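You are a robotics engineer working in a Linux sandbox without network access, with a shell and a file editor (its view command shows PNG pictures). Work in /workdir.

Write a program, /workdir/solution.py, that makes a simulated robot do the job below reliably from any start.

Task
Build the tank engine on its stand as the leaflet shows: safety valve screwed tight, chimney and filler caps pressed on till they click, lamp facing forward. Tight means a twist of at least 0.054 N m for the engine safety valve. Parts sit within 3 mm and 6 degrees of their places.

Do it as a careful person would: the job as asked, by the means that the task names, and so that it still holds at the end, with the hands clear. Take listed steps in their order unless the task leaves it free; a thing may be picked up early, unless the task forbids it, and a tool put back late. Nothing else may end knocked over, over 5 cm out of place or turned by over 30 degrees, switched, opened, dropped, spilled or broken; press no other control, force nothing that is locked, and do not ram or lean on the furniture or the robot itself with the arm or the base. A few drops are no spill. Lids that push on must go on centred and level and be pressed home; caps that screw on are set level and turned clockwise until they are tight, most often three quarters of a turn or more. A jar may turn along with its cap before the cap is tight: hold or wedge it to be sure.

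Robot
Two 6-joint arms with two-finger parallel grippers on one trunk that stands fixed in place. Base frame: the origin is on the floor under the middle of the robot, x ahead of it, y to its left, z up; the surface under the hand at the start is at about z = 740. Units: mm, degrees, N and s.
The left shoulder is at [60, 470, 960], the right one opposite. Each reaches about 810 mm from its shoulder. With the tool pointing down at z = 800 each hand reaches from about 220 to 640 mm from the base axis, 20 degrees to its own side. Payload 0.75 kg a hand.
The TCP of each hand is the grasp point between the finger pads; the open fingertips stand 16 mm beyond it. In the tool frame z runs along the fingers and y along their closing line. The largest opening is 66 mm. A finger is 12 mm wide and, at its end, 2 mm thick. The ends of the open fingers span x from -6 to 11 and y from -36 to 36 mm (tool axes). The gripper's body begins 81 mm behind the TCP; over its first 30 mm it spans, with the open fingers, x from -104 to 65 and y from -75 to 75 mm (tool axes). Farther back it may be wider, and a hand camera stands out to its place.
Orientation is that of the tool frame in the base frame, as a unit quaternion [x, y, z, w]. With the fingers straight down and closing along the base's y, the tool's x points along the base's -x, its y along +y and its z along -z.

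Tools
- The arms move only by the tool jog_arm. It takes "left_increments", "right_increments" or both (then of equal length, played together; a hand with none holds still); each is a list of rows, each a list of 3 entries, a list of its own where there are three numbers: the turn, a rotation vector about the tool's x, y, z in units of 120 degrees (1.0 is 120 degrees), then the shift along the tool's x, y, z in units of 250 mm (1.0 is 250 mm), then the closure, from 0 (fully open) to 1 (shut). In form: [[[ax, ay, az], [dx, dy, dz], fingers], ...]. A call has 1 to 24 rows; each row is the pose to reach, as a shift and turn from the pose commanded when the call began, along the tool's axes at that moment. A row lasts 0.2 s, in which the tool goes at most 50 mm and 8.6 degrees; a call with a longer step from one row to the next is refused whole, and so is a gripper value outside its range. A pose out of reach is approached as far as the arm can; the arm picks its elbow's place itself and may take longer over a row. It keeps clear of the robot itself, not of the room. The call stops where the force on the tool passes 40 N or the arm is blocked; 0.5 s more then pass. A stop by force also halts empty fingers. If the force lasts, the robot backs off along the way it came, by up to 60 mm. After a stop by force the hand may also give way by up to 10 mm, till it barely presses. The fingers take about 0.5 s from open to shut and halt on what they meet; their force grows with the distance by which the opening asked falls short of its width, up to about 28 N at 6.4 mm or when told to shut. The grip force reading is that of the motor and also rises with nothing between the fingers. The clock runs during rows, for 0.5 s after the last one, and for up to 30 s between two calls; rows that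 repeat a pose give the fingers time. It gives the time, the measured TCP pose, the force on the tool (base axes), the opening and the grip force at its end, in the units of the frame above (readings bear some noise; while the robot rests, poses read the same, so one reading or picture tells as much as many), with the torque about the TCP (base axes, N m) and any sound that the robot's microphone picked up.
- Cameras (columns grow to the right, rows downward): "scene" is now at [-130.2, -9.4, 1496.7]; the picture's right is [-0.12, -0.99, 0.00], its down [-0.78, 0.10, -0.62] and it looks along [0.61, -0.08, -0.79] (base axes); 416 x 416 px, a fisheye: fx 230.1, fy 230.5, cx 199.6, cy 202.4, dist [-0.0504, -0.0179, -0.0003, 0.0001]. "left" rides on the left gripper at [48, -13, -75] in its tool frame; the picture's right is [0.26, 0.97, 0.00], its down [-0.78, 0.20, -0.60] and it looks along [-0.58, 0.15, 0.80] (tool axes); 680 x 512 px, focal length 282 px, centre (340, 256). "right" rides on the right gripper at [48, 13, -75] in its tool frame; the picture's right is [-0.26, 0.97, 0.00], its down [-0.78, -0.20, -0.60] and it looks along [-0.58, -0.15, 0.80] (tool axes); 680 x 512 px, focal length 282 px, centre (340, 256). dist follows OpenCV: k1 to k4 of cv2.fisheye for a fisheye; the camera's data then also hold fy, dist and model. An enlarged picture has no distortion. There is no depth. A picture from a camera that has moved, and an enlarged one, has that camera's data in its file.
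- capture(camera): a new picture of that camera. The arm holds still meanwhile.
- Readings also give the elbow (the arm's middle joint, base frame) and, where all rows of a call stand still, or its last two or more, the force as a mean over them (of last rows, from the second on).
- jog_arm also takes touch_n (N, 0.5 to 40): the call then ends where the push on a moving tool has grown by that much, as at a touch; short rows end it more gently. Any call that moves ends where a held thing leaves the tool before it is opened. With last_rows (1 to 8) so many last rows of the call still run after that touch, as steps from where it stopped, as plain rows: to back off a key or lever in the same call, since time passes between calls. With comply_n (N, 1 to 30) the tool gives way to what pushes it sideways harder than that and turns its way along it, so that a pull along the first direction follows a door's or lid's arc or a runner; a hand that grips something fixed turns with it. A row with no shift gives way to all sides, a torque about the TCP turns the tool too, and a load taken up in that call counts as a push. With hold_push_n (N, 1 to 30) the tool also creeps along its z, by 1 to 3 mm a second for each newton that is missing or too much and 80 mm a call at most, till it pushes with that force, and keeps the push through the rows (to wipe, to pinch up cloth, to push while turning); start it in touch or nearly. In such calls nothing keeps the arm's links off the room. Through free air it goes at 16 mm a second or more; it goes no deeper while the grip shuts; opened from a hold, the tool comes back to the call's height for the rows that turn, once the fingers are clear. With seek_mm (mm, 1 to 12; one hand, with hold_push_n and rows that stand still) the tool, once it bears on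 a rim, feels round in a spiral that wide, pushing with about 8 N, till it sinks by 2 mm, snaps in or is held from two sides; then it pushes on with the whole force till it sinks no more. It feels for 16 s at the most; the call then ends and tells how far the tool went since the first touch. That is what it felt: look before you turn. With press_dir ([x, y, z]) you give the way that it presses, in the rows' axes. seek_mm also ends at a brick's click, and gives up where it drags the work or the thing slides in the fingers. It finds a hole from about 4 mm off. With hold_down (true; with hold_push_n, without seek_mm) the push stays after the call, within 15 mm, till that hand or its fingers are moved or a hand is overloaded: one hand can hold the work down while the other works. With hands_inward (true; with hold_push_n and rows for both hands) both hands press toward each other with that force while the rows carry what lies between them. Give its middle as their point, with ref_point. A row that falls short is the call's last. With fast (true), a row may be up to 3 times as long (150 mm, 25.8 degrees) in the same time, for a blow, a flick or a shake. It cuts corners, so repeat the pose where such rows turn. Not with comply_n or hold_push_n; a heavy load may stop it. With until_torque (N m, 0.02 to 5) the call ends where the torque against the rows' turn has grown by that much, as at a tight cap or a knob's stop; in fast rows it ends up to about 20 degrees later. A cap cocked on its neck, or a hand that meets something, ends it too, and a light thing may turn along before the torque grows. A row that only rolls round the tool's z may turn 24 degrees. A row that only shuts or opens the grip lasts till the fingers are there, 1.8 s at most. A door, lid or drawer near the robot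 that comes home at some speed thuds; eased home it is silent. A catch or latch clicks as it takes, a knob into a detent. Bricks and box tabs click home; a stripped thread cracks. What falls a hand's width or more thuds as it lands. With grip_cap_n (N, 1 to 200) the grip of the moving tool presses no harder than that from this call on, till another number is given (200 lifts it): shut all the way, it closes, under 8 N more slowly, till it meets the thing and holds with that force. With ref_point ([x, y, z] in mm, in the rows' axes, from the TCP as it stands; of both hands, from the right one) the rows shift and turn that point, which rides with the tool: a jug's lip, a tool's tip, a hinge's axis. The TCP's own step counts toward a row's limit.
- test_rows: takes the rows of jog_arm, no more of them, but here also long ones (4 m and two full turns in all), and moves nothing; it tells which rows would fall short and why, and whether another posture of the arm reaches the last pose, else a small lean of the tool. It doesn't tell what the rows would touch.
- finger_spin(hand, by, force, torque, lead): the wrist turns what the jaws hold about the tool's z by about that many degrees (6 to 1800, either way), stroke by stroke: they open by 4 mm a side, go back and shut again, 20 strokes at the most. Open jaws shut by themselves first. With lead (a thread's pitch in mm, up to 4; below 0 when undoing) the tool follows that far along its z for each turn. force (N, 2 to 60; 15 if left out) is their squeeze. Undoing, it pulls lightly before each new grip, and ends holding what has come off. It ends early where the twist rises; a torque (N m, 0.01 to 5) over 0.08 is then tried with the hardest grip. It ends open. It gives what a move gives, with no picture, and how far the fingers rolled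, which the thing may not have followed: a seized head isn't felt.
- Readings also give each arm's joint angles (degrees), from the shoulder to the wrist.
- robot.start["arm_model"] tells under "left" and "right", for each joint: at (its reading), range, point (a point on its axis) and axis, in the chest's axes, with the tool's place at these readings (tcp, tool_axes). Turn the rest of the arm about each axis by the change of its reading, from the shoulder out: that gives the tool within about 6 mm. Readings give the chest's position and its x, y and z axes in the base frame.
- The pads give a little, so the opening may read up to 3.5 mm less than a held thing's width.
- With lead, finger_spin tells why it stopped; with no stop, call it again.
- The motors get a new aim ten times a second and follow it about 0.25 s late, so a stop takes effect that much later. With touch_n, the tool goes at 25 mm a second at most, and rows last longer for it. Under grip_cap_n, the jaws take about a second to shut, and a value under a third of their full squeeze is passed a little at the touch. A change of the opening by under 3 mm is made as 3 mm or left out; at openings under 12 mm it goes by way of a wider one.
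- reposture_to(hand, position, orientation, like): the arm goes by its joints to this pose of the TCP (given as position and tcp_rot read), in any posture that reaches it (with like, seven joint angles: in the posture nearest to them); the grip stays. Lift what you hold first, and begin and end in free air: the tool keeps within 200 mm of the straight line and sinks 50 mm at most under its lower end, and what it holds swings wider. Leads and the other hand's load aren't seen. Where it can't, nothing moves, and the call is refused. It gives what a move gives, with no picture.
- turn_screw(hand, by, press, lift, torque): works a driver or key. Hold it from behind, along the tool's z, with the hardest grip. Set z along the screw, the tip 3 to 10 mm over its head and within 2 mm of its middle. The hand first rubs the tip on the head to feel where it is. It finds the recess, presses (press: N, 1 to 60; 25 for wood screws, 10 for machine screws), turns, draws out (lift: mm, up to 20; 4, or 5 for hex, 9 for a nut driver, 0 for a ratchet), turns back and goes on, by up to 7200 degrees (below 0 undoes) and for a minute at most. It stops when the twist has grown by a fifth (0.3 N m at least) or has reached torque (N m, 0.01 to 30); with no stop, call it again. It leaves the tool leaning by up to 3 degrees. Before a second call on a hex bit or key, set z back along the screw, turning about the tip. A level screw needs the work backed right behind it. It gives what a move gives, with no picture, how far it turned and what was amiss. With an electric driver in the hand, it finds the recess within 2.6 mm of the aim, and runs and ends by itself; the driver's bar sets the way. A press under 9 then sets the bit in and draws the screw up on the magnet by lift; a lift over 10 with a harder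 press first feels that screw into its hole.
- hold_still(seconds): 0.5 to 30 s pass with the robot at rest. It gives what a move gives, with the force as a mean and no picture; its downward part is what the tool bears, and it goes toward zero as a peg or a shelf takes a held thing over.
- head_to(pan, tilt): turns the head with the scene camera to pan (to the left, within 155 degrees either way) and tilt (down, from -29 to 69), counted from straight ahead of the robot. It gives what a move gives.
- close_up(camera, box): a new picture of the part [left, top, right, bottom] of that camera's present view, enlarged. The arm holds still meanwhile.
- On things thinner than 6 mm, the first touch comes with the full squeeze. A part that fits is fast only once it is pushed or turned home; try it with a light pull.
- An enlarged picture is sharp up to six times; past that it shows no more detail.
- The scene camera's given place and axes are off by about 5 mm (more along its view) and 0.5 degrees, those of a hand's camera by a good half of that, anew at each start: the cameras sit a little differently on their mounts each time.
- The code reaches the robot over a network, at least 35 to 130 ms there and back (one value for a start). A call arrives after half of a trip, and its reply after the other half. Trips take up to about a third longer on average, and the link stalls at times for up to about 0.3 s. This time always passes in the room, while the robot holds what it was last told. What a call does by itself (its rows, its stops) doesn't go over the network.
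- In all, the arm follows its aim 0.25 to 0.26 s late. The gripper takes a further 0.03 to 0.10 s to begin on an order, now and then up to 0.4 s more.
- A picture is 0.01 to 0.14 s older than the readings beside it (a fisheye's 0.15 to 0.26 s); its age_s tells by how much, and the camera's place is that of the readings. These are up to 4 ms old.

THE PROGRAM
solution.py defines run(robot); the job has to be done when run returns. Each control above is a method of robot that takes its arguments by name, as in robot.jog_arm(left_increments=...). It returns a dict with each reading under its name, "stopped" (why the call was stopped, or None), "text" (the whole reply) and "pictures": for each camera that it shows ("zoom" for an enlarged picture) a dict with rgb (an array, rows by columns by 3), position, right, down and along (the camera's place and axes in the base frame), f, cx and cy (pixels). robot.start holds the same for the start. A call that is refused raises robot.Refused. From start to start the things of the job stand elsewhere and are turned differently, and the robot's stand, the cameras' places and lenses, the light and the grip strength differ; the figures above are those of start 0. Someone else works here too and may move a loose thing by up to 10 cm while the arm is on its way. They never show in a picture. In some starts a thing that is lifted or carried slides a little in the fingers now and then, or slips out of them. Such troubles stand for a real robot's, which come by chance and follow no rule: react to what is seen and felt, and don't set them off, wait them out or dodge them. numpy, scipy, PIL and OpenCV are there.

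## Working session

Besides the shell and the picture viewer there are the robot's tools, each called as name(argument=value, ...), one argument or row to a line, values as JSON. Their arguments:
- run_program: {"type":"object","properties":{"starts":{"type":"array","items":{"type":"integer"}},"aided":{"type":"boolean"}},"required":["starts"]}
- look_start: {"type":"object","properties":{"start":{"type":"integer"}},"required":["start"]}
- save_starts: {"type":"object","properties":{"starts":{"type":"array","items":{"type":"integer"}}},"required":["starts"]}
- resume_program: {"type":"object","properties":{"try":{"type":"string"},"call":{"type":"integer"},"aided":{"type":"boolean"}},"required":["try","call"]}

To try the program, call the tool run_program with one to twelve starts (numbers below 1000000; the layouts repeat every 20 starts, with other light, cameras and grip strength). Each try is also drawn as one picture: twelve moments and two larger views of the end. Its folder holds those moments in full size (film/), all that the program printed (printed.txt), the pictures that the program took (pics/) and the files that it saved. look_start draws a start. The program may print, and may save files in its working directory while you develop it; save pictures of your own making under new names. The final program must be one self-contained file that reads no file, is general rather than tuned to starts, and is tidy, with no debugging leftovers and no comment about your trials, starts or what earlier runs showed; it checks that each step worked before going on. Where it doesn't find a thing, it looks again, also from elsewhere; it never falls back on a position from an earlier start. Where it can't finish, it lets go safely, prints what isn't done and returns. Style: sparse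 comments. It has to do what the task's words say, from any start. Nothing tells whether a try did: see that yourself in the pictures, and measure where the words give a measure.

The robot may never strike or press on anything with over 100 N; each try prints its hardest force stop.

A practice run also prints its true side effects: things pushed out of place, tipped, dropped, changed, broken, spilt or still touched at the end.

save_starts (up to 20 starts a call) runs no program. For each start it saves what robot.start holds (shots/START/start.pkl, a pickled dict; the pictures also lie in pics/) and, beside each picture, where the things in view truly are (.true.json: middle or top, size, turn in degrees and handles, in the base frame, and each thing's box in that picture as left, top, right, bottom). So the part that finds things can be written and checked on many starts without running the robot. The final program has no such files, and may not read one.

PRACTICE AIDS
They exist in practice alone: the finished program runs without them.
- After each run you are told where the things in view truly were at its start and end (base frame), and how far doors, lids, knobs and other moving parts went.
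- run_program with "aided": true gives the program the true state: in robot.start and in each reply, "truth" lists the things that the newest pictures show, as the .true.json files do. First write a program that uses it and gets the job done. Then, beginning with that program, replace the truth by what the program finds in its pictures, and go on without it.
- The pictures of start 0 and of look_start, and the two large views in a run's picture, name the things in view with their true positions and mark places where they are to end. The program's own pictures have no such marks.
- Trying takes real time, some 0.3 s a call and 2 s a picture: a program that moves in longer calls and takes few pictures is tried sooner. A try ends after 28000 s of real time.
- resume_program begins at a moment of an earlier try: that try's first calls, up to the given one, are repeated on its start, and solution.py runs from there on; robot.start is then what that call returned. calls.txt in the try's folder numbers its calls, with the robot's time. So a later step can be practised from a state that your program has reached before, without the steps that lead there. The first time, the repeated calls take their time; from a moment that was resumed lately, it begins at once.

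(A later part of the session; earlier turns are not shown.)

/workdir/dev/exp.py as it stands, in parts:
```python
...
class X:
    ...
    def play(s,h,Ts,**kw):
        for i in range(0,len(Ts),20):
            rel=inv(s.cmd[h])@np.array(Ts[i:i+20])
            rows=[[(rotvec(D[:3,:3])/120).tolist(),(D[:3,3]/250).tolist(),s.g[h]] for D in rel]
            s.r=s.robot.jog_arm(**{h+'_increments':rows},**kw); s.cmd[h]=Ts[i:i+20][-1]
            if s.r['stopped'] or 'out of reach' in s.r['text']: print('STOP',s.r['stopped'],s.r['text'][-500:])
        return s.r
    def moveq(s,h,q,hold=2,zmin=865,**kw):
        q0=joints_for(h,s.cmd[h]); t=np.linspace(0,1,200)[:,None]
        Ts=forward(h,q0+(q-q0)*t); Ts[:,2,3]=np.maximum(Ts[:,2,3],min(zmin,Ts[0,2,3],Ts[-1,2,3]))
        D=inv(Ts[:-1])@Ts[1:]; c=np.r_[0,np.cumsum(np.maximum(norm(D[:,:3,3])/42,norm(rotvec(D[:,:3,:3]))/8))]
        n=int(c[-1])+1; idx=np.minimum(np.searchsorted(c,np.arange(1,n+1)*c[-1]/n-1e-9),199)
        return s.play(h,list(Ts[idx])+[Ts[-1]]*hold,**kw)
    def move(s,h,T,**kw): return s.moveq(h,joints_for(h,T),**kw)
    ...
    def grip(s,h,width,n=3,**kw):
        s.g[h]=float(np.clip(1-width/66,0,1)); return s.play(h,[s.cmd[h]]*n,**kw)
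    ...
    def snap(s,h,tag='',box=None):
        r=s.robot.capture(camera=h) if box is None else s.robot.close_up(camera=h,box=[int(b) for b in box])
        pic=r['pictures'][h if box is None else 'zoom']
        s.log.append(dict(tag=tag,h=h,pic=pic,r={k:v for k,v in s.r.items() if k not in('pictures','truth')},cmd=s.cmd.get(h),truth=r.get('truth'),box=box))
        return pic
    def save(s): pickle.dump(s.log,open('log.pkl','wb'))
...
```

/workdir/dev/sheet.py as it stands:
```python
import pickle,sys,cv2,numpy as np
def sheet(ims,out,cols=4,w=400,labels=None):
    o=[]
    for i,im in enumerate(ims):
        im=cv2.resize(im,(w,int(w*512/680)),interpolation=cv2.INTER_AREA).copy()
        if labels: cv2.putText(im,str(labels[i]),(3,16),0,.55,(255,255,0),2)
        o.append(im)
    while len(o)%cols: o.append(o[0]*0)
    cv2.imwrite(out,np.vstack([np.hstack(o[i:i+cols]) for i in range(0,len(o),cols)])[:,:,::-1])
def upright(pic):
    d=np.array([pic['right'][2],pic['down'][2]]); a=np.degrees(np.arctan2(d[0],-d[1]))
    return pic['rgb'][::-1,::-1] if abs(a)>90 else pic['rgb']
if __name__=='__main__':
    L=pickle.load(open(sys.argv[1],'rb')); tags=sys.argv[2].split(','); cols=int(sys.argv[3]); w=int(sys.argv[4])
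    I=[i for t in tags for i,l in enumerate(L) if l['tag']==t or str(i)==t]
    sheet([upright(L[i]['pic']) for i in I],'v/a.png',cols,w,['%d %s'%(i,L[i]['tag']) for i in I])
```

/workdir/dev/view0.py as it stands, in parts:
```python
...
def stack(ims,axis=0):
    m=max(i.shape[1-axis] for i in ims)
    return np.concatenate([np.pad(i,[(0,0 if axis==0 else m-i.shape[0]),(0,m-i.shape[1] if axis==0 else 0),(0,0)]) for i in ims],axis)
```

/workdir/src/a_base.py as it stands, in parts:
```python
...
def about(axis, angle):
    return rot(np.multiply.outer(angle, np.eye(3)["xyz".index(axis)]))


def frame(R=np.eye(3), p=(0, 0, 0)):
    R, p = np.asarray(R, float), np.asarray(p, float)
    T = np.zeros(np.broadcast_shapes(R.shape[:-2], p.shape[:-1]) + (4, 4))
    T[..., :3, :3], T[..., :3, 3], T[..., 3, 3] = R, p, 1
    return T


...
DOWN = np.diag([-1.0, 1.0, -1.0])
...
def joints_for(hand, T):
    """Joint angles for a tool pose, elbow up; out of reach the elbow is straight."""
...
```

View /workdir/v/a.png

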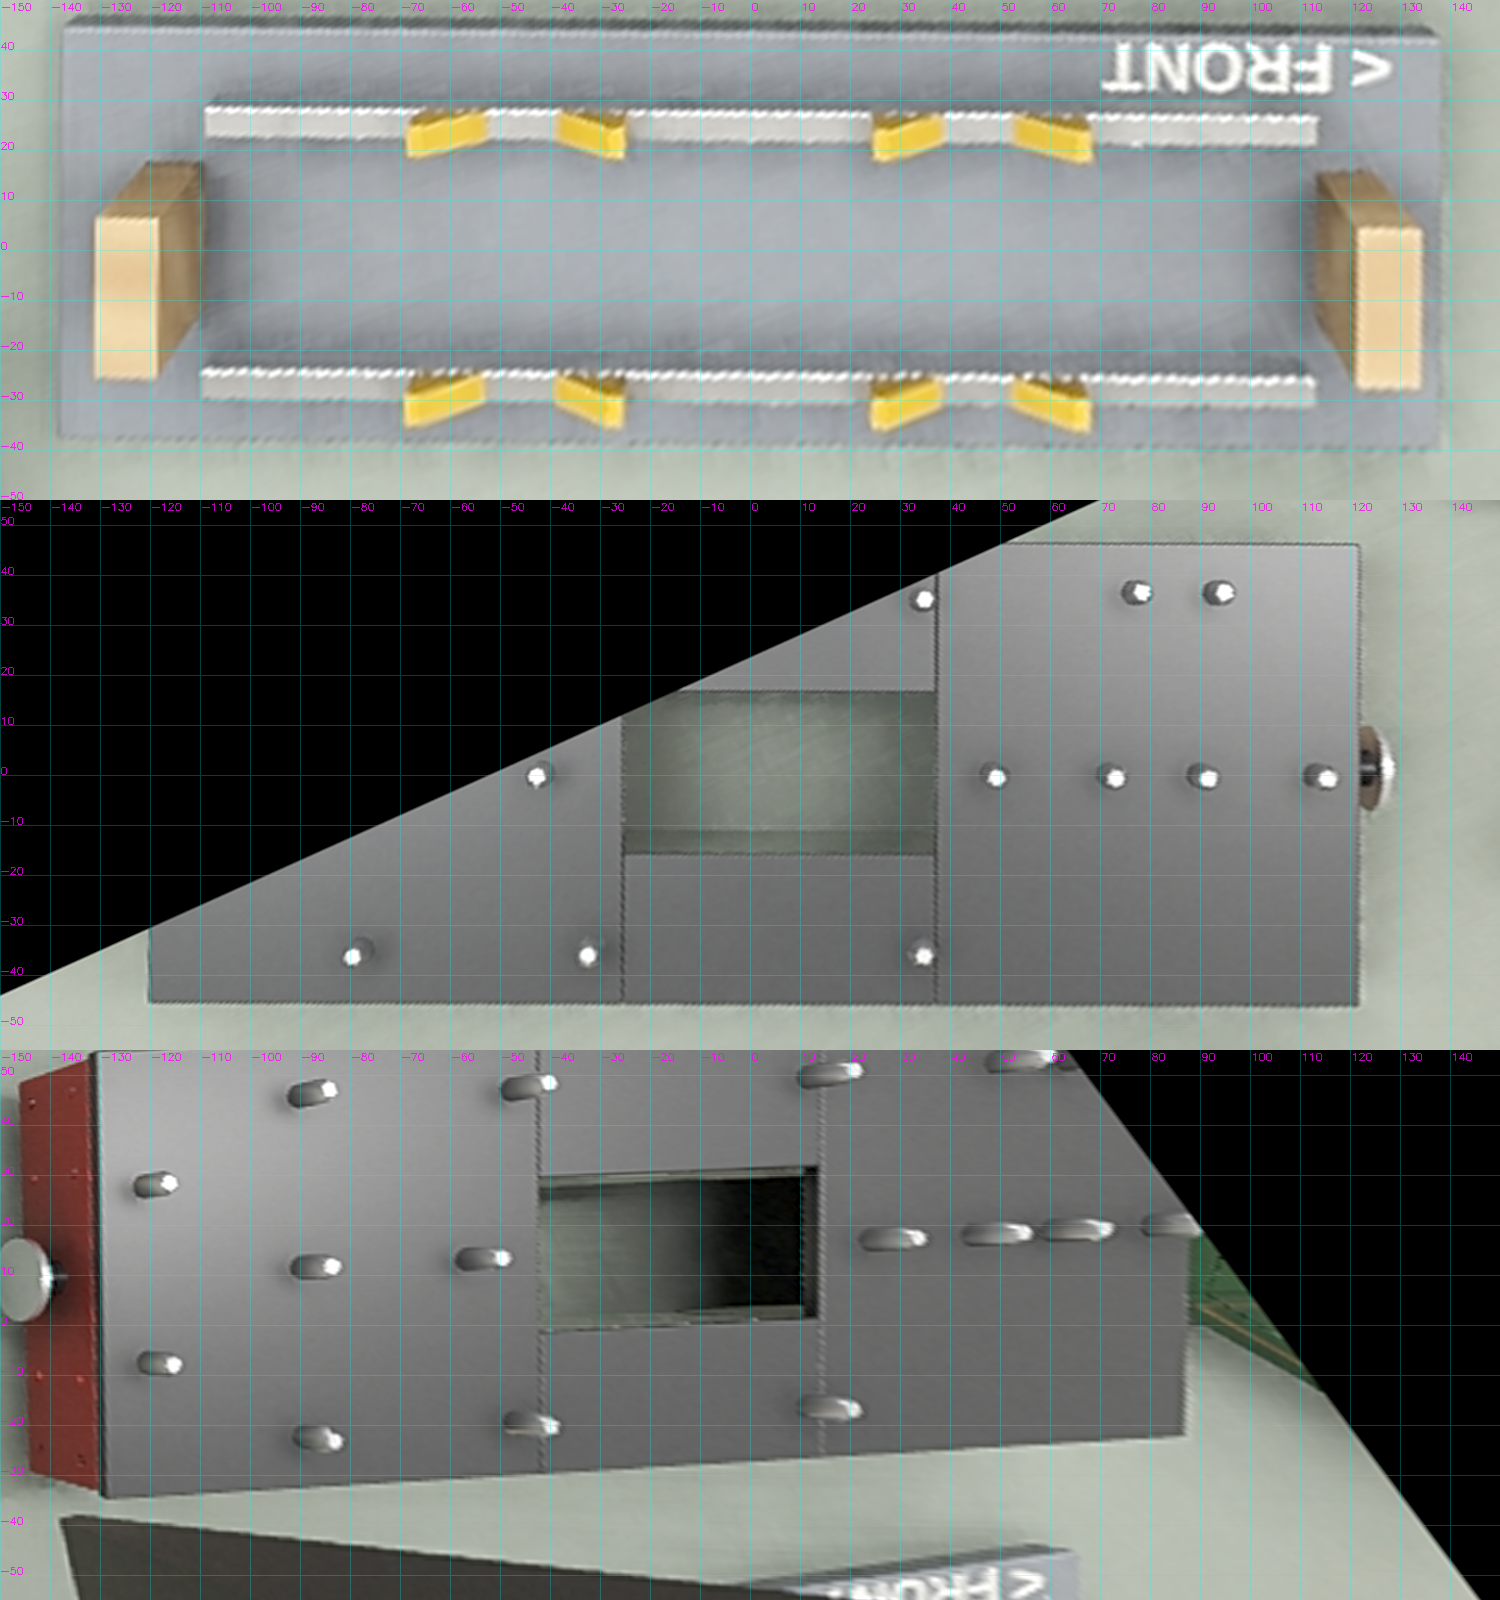

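```bash
cd /workdir; cat > solution.py <<'EOF'
import sys; sys.path.insert(0,'/workdir/dev')
from exp import *
def run(robot):
    x=X(robot)
    T=frame(about('z',-90)@about('y',-28)@DOWN,[350,230,1010]); print(joints_for('left',T))
    x.move('left',T)
    for yaw in (0,90,180,-90,-45):
        x.move('right',frame(about('z',yaw)@DOWN,[370,-90,870]),hold=4)
        x.snap('left','y%d'%yaw); x.snap('left','z%d'%yaw,[200,130,480,420])
    x.move('right',frame(about('z',90)@about('y',-100)@DOWN,[370,-40,950]),hold=4)
    x.snap('left','under'); x.snap('left','zunder',[200,130,480,420])
    for w in (66,40,20,0):
        x.grip('right',w,4); print(x.r['right_width'],x.r['right_grip_force']); x.snap('right','w%d'%w); x.snap('left','zw%d'%w,[200,130,480,420])
    x.save()
EOF
```

```text
(no output)
```

run_program(
  starts=[0],
)

```text
start 0: the program crashed; ended at 27 s after 18 calls; force stops 0; side effects: none; picture: runs/009_start0/film.png
truly, at the start (base frame, mm): wheelset middle [385.0, 136.0, 771.0], turned -90.0 degrees; wheelset middle [321.0, -2.0, 765.0], turned -65.0 degrees; engine chassis middle [400.0, -178.0, 770.0], turned -94.0 degrees; side tank middle [449.0, 44.0, 767.0], turned 57.0 degrees; side tank middle [485.0, 161.0, 767.0], turned 134.0 degrees; smokebox middle [623.0, -64.0, 784.0], turned 78.0 degrees; engine boiler middle [635.0, 210.0, 779.0], turned 43.0 degrees; gas tank middle [602.0, -607.0, 753.0], turned 178.0 degrees; engine cab middle [585.0, -380.0, 791.0], turned -94.0 degrees; coal bunker middle [429.0, -582.0, 749.0], turned 82.0 degrees; cab roof middle [331.0, -453.0, 761.0], turned 179.0 degrees; steam dome middle [532.0, -557.0, 762.0], turned -95.0 degrees; sand dome middle [368.0, -346.0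, 760.0], turned -92.0 degrees; head lamp middle [613.0, -113.0, 761.0], turned 154.0 degrees; footplate toolbox middle [398.0, -414.0, 758.0], turned -180.0 degrees; engine safety valve middle [665.0, 92.0, 748.0], turned -167.0 degrees
truly, at the end (base frame, mm): wheelset middle [385.0, 136.0, 771.0], turned -90.0 degrees; wheelset middle [321.0, -2.0, 765.0], turned -65.0 degrees; engine chassis middle [400.0, -178.0, 770.0], turned -94.0 degrees; side tank middle [449.0, 44.0, 767.0], turned 57.0 degrees; side tank middle [485.0, 161.0, 767.0], turned 134.0 degrees; smokebox middle [623.0, -64.0, 784.0], turned 78.0 degrees; engine boiler middle [635.0, 210.0, 779.0], turned 43.0 degrees; gas tank middle [602.0, -607.0, 753.0], turned 178.0 degrees; engine cab middle [585.0, -380.0, 791.0], turned -94.0 degrees; coal bunker middle [429.0, -582.0, 749.0], turned 82.0 degrees; cab roof middle [331.0, -453.0, 761.0], turned 179.0 degrees; steam dome middle [532.0, -557.0, 762.0], turned -95.0 degrees; sand dome middle [368.0, -346.0, 760.0], turned -92.0 degrees; head lamp middle [613.0, -113.0, 761.0], turned 154.0 degrees; footplate toolbox middle [398.0, -414.0, 758.0], turned -180.0 degrees; engine safety valve middle [665.0, 92.0, 748.0], turned -167.0 degrees
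[-26.76  -4.65 109.64 -27.71  64.37  73.07]
Traceback (most recent call last):
  File "solution.py", line 10, in run
    x.move('right',frame(about('z',90)@about('y',-100)@DOWN,[370,-40,950]),hold=4)
    ~~~~~~^^^^^^^^^^^^^^^^^^^^^^^^^^^^^^^^^^^^^^^^^^^^^^^^^^^^^^^^^^^^^^^^^^^^^^^^
  File "/workdir/dev/exp.py", line 23, in move
    def move(s,h,T,**kw): return s.moveq(h,joints_for(h,T),**kw)
                                 ~~~~~~~^^^^^^^^^^^^^^^^^^^^^^^^
  File "/workdir/dev/exp.py", line 22, in moveq
    return s.play(h,list(Ts[idx])+[Ts[-1]]*hold,**kw)
           ~~~~~~^^^^^^^^^^^^^^^^^^^^^^^^^^^^^^^^^^^^
  File "/workdir/dev/exp.py", line 14, in play
    s.r=s.robot.jog_arm(**{h+'_increments':rows},**kw); s.cmd[h]=Ts[i:i+20][-1]
        ~~~~~~~~~~~~~~~^^^^^^^^^^^^^^^^^^^^^^^^^^^^^^^
Refused: row 3 steps farther than a row can; nothing moved
```

```bash
cd /workdir; python3 dev/sheet.py runs/009_start0/log.pkl z0,z90,z180,z-90,z-45,zunder,zw20,w20,w0 3 560
```

```text
Traceback (most recent call last):
  File "/workdir/dev/sheet.py", line 14, in <module>
    L=pickle.load(open(sys.argv[1],'rb')); tags=sys.argv[2].split(','); cols=int(sys.argv[3]); w=int(sys.argv[4])
                  ~~~~^^^^^^^^^^^^^^^^^^
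FileNotFoundError: [Errno 2] No such file or directory: 'runs/009_start0/log.pkl'
```

View /workdir/v/a.png

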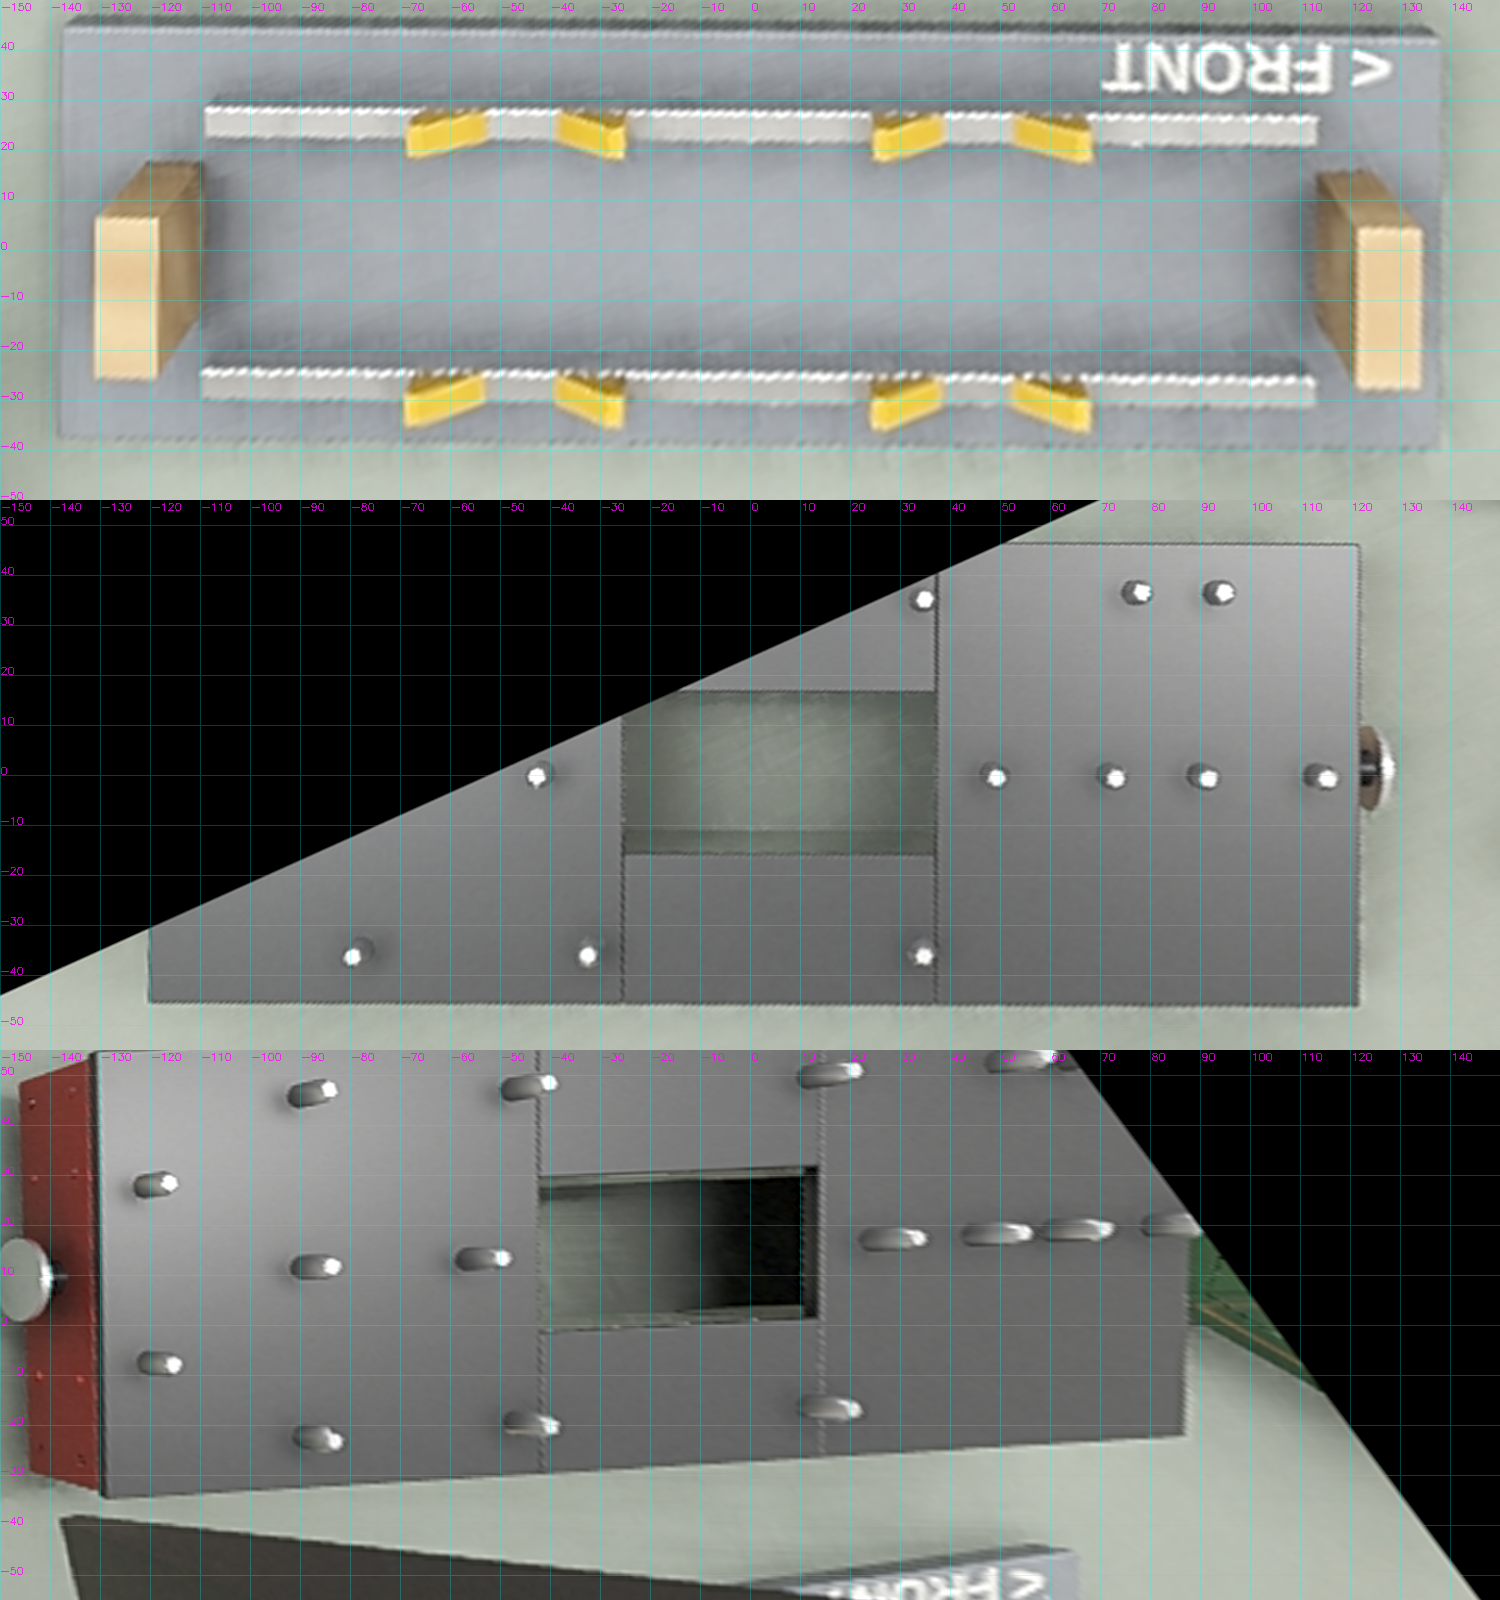

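```bash
cd /workdir; sed -i 's/linspace(0,1,200)/linspace(0,1,1000)/; s/1e-9),199)/1e-9),999)/; s/3,:3\]))\/8))/3,:3]))\/7.8))/; s/range(0,len(Ts),20)/range(0,len(Ts),14)/; s/i:i+20/i:i+14/g' dev/exp.py; python3 - <<'EOF'
import sys,glob; sys.path.insert(0,'dev')
from view0 import *
ims=[cv2.imread(f)[::-1,::-1,::-1] for f in sorted(glob.glob('runs/009_start0/pics/*zoom.png'))]
print([i.shape for i in ims])
ims=[(255*(i/255.)**.6).astype(np.uint8) for i in ims]
save(stack([stack(ims[:3],1),stack(ims[3:],1)]))
EOF
```

```text
[(512, 680, 3), (512, 680, 3), (512, 680, 3), (512, 680, 3), (512, 680, 3)]
```

View /workdir/v/a.png

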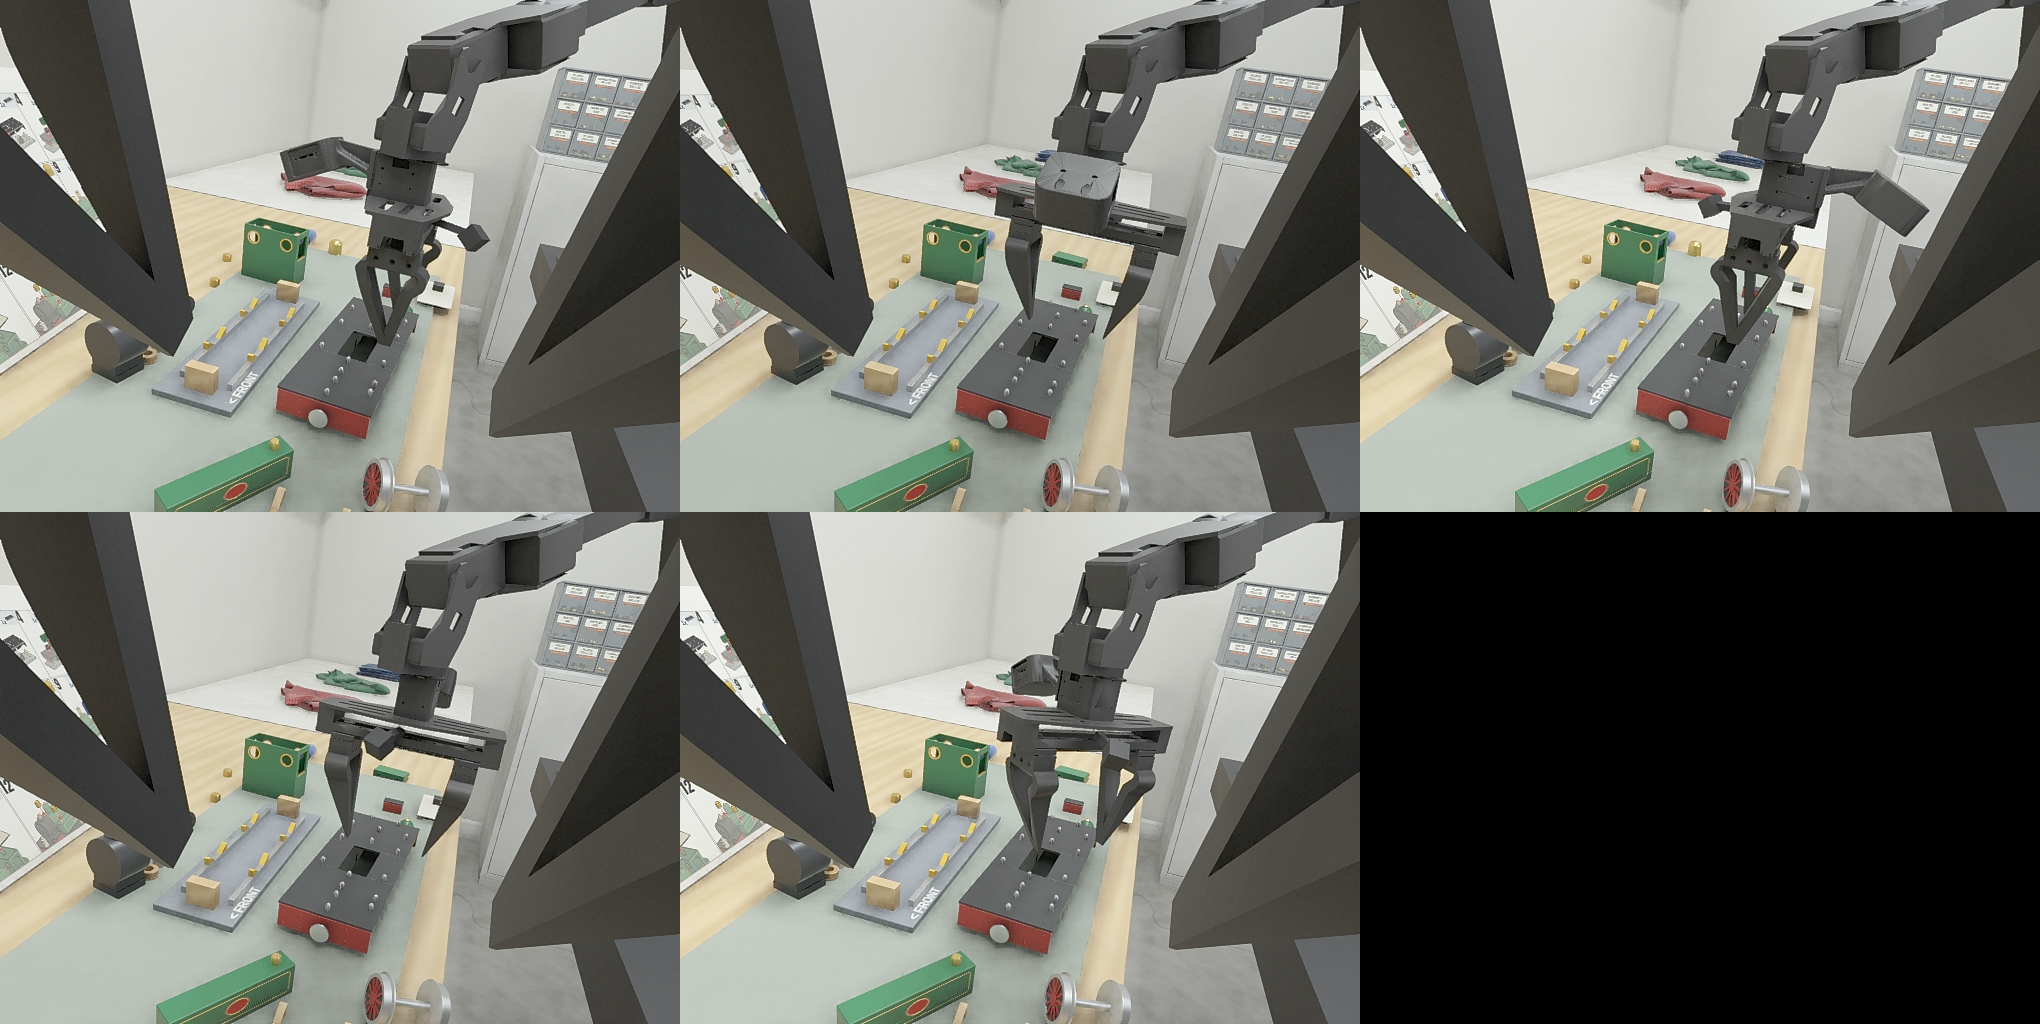

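```bash
cd /workdir && ls -la . src dev runs v | head -100
```

```text
.:
total 44
drwxr-xr-x  9 agent agent 4096 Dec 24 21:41 .
drwxr-xr-x 22 root  root  4096 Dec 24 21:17 ..
drwxr-xr-x  3 agent agent 4096 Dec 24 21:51 dev
drwxr-xr-x  2 agent agent 4096 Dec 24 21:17 pics
drwxr-xr-x 10 agent agent 4096 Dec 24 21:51 runs
drwxr-xr-x 22 agent agent 4096 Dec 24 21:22 shots
-rw-r--r--  1 agent agent  732 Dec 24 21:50 solution.py
drwxr-xr-x  3 agent agent 4096 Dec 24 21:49 src
drwxr-xr-x  3 agent agent 4096 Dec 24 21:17 start0
drwxr-xr-x  2 agent agent 4096 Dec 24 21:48 v

dev:
total 36
drwxr-xr-x 3 agent agent 4096 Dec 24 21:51 .
drwxr-xr-x 9 agent agent 4096 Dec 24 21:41 ..
drwxr-xr-x 2 agent agent 4096 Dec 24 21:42 __pycache__
-rw-r--r-- 1 agent agent 4127 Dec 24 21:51 exp.py
-rw-r--r-- 1 agent agent 1996 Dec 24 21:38 kin0.py
-rw-r--r-- 1 agent agent 3956 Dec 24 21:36 sfm.py
-rw-r--r-- 1 agent agent  917 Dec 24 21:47 sheet.py
-rw-r--r-- 1 agent agent 1380 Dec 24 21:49 view0.py

runs:
total 40
drwxr-xr-x 10 agent agent 4096 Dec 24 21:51 .
drwxr-xr-x  9 agent agent 4096 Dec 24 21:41 ..
drwxr-xr-x  4 agent agent 4096 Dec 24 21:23 002_start0
drwxr-xr-x  4 agent agent 4096 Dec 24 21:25 003_start0
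drwxr-xr-x  4 agent agent 4096 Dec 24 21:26 004_start0
drwxr-xr-x  4 agent agent 4096 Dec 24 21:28 005_start0
drwxr-xr-x  4 agent agent 4096 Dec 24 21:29 006_start0
drwxr-xr-x  4 agent agent 4096 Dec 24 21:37 007_start0
drwxr-xr-x  4 agent agent 4096 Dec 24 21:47 008_start0
drwxr-xr-x  4 agent agent 4096 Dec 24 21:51 009_start0

src:
total 28
drwxr-xr-x 3 agent agent 4096 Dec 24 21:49 .
drwxr-xr-x 9 agent agent 4096 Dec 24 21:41 ..
drwxr-xr-x 2 agent agent 4096 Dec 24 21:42 __pycache__
-rw-r--r-- 1 agent agent 4393 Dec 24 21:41 a_base.py
-rw-r--r-- 1 agent agent 6354 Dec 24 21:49 b_shape.py

v:
total 29904
drwxr-xr-x 2 agent agent    4096 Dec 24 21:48 .
drwxr-xr-x 9 agent agent    4096 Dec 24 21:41 ..
-rw-r--r-- 1 agent agent 2359978 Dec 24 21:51 a.png
-rw-r--r-- 1 agent agent 3577844 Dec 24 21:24 all.png
-rw-r--r-- 1 agent agent 3003591 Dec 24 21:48 b.png
-rw-r--r-- 1 agent agent 8436212 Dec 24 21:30 big.png
-rw-r--r-- 1 agent agent  787712 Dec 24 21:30 bigs.png
-rw-r--r-- 1 agent agent 2407312 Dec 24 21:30 l1.png
-rw-r--r-- 1 agent agent 2589917 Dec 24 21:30 l2.png
-rw-r--r-- 1 agent agent 1375923 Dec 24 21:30 l3.png
-rw-r--r-- 1 agent agent 6050046 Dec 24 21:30 leaf.png
-rw-r--r-- 1 agent agent     680 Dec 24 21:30 leaf.py
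```

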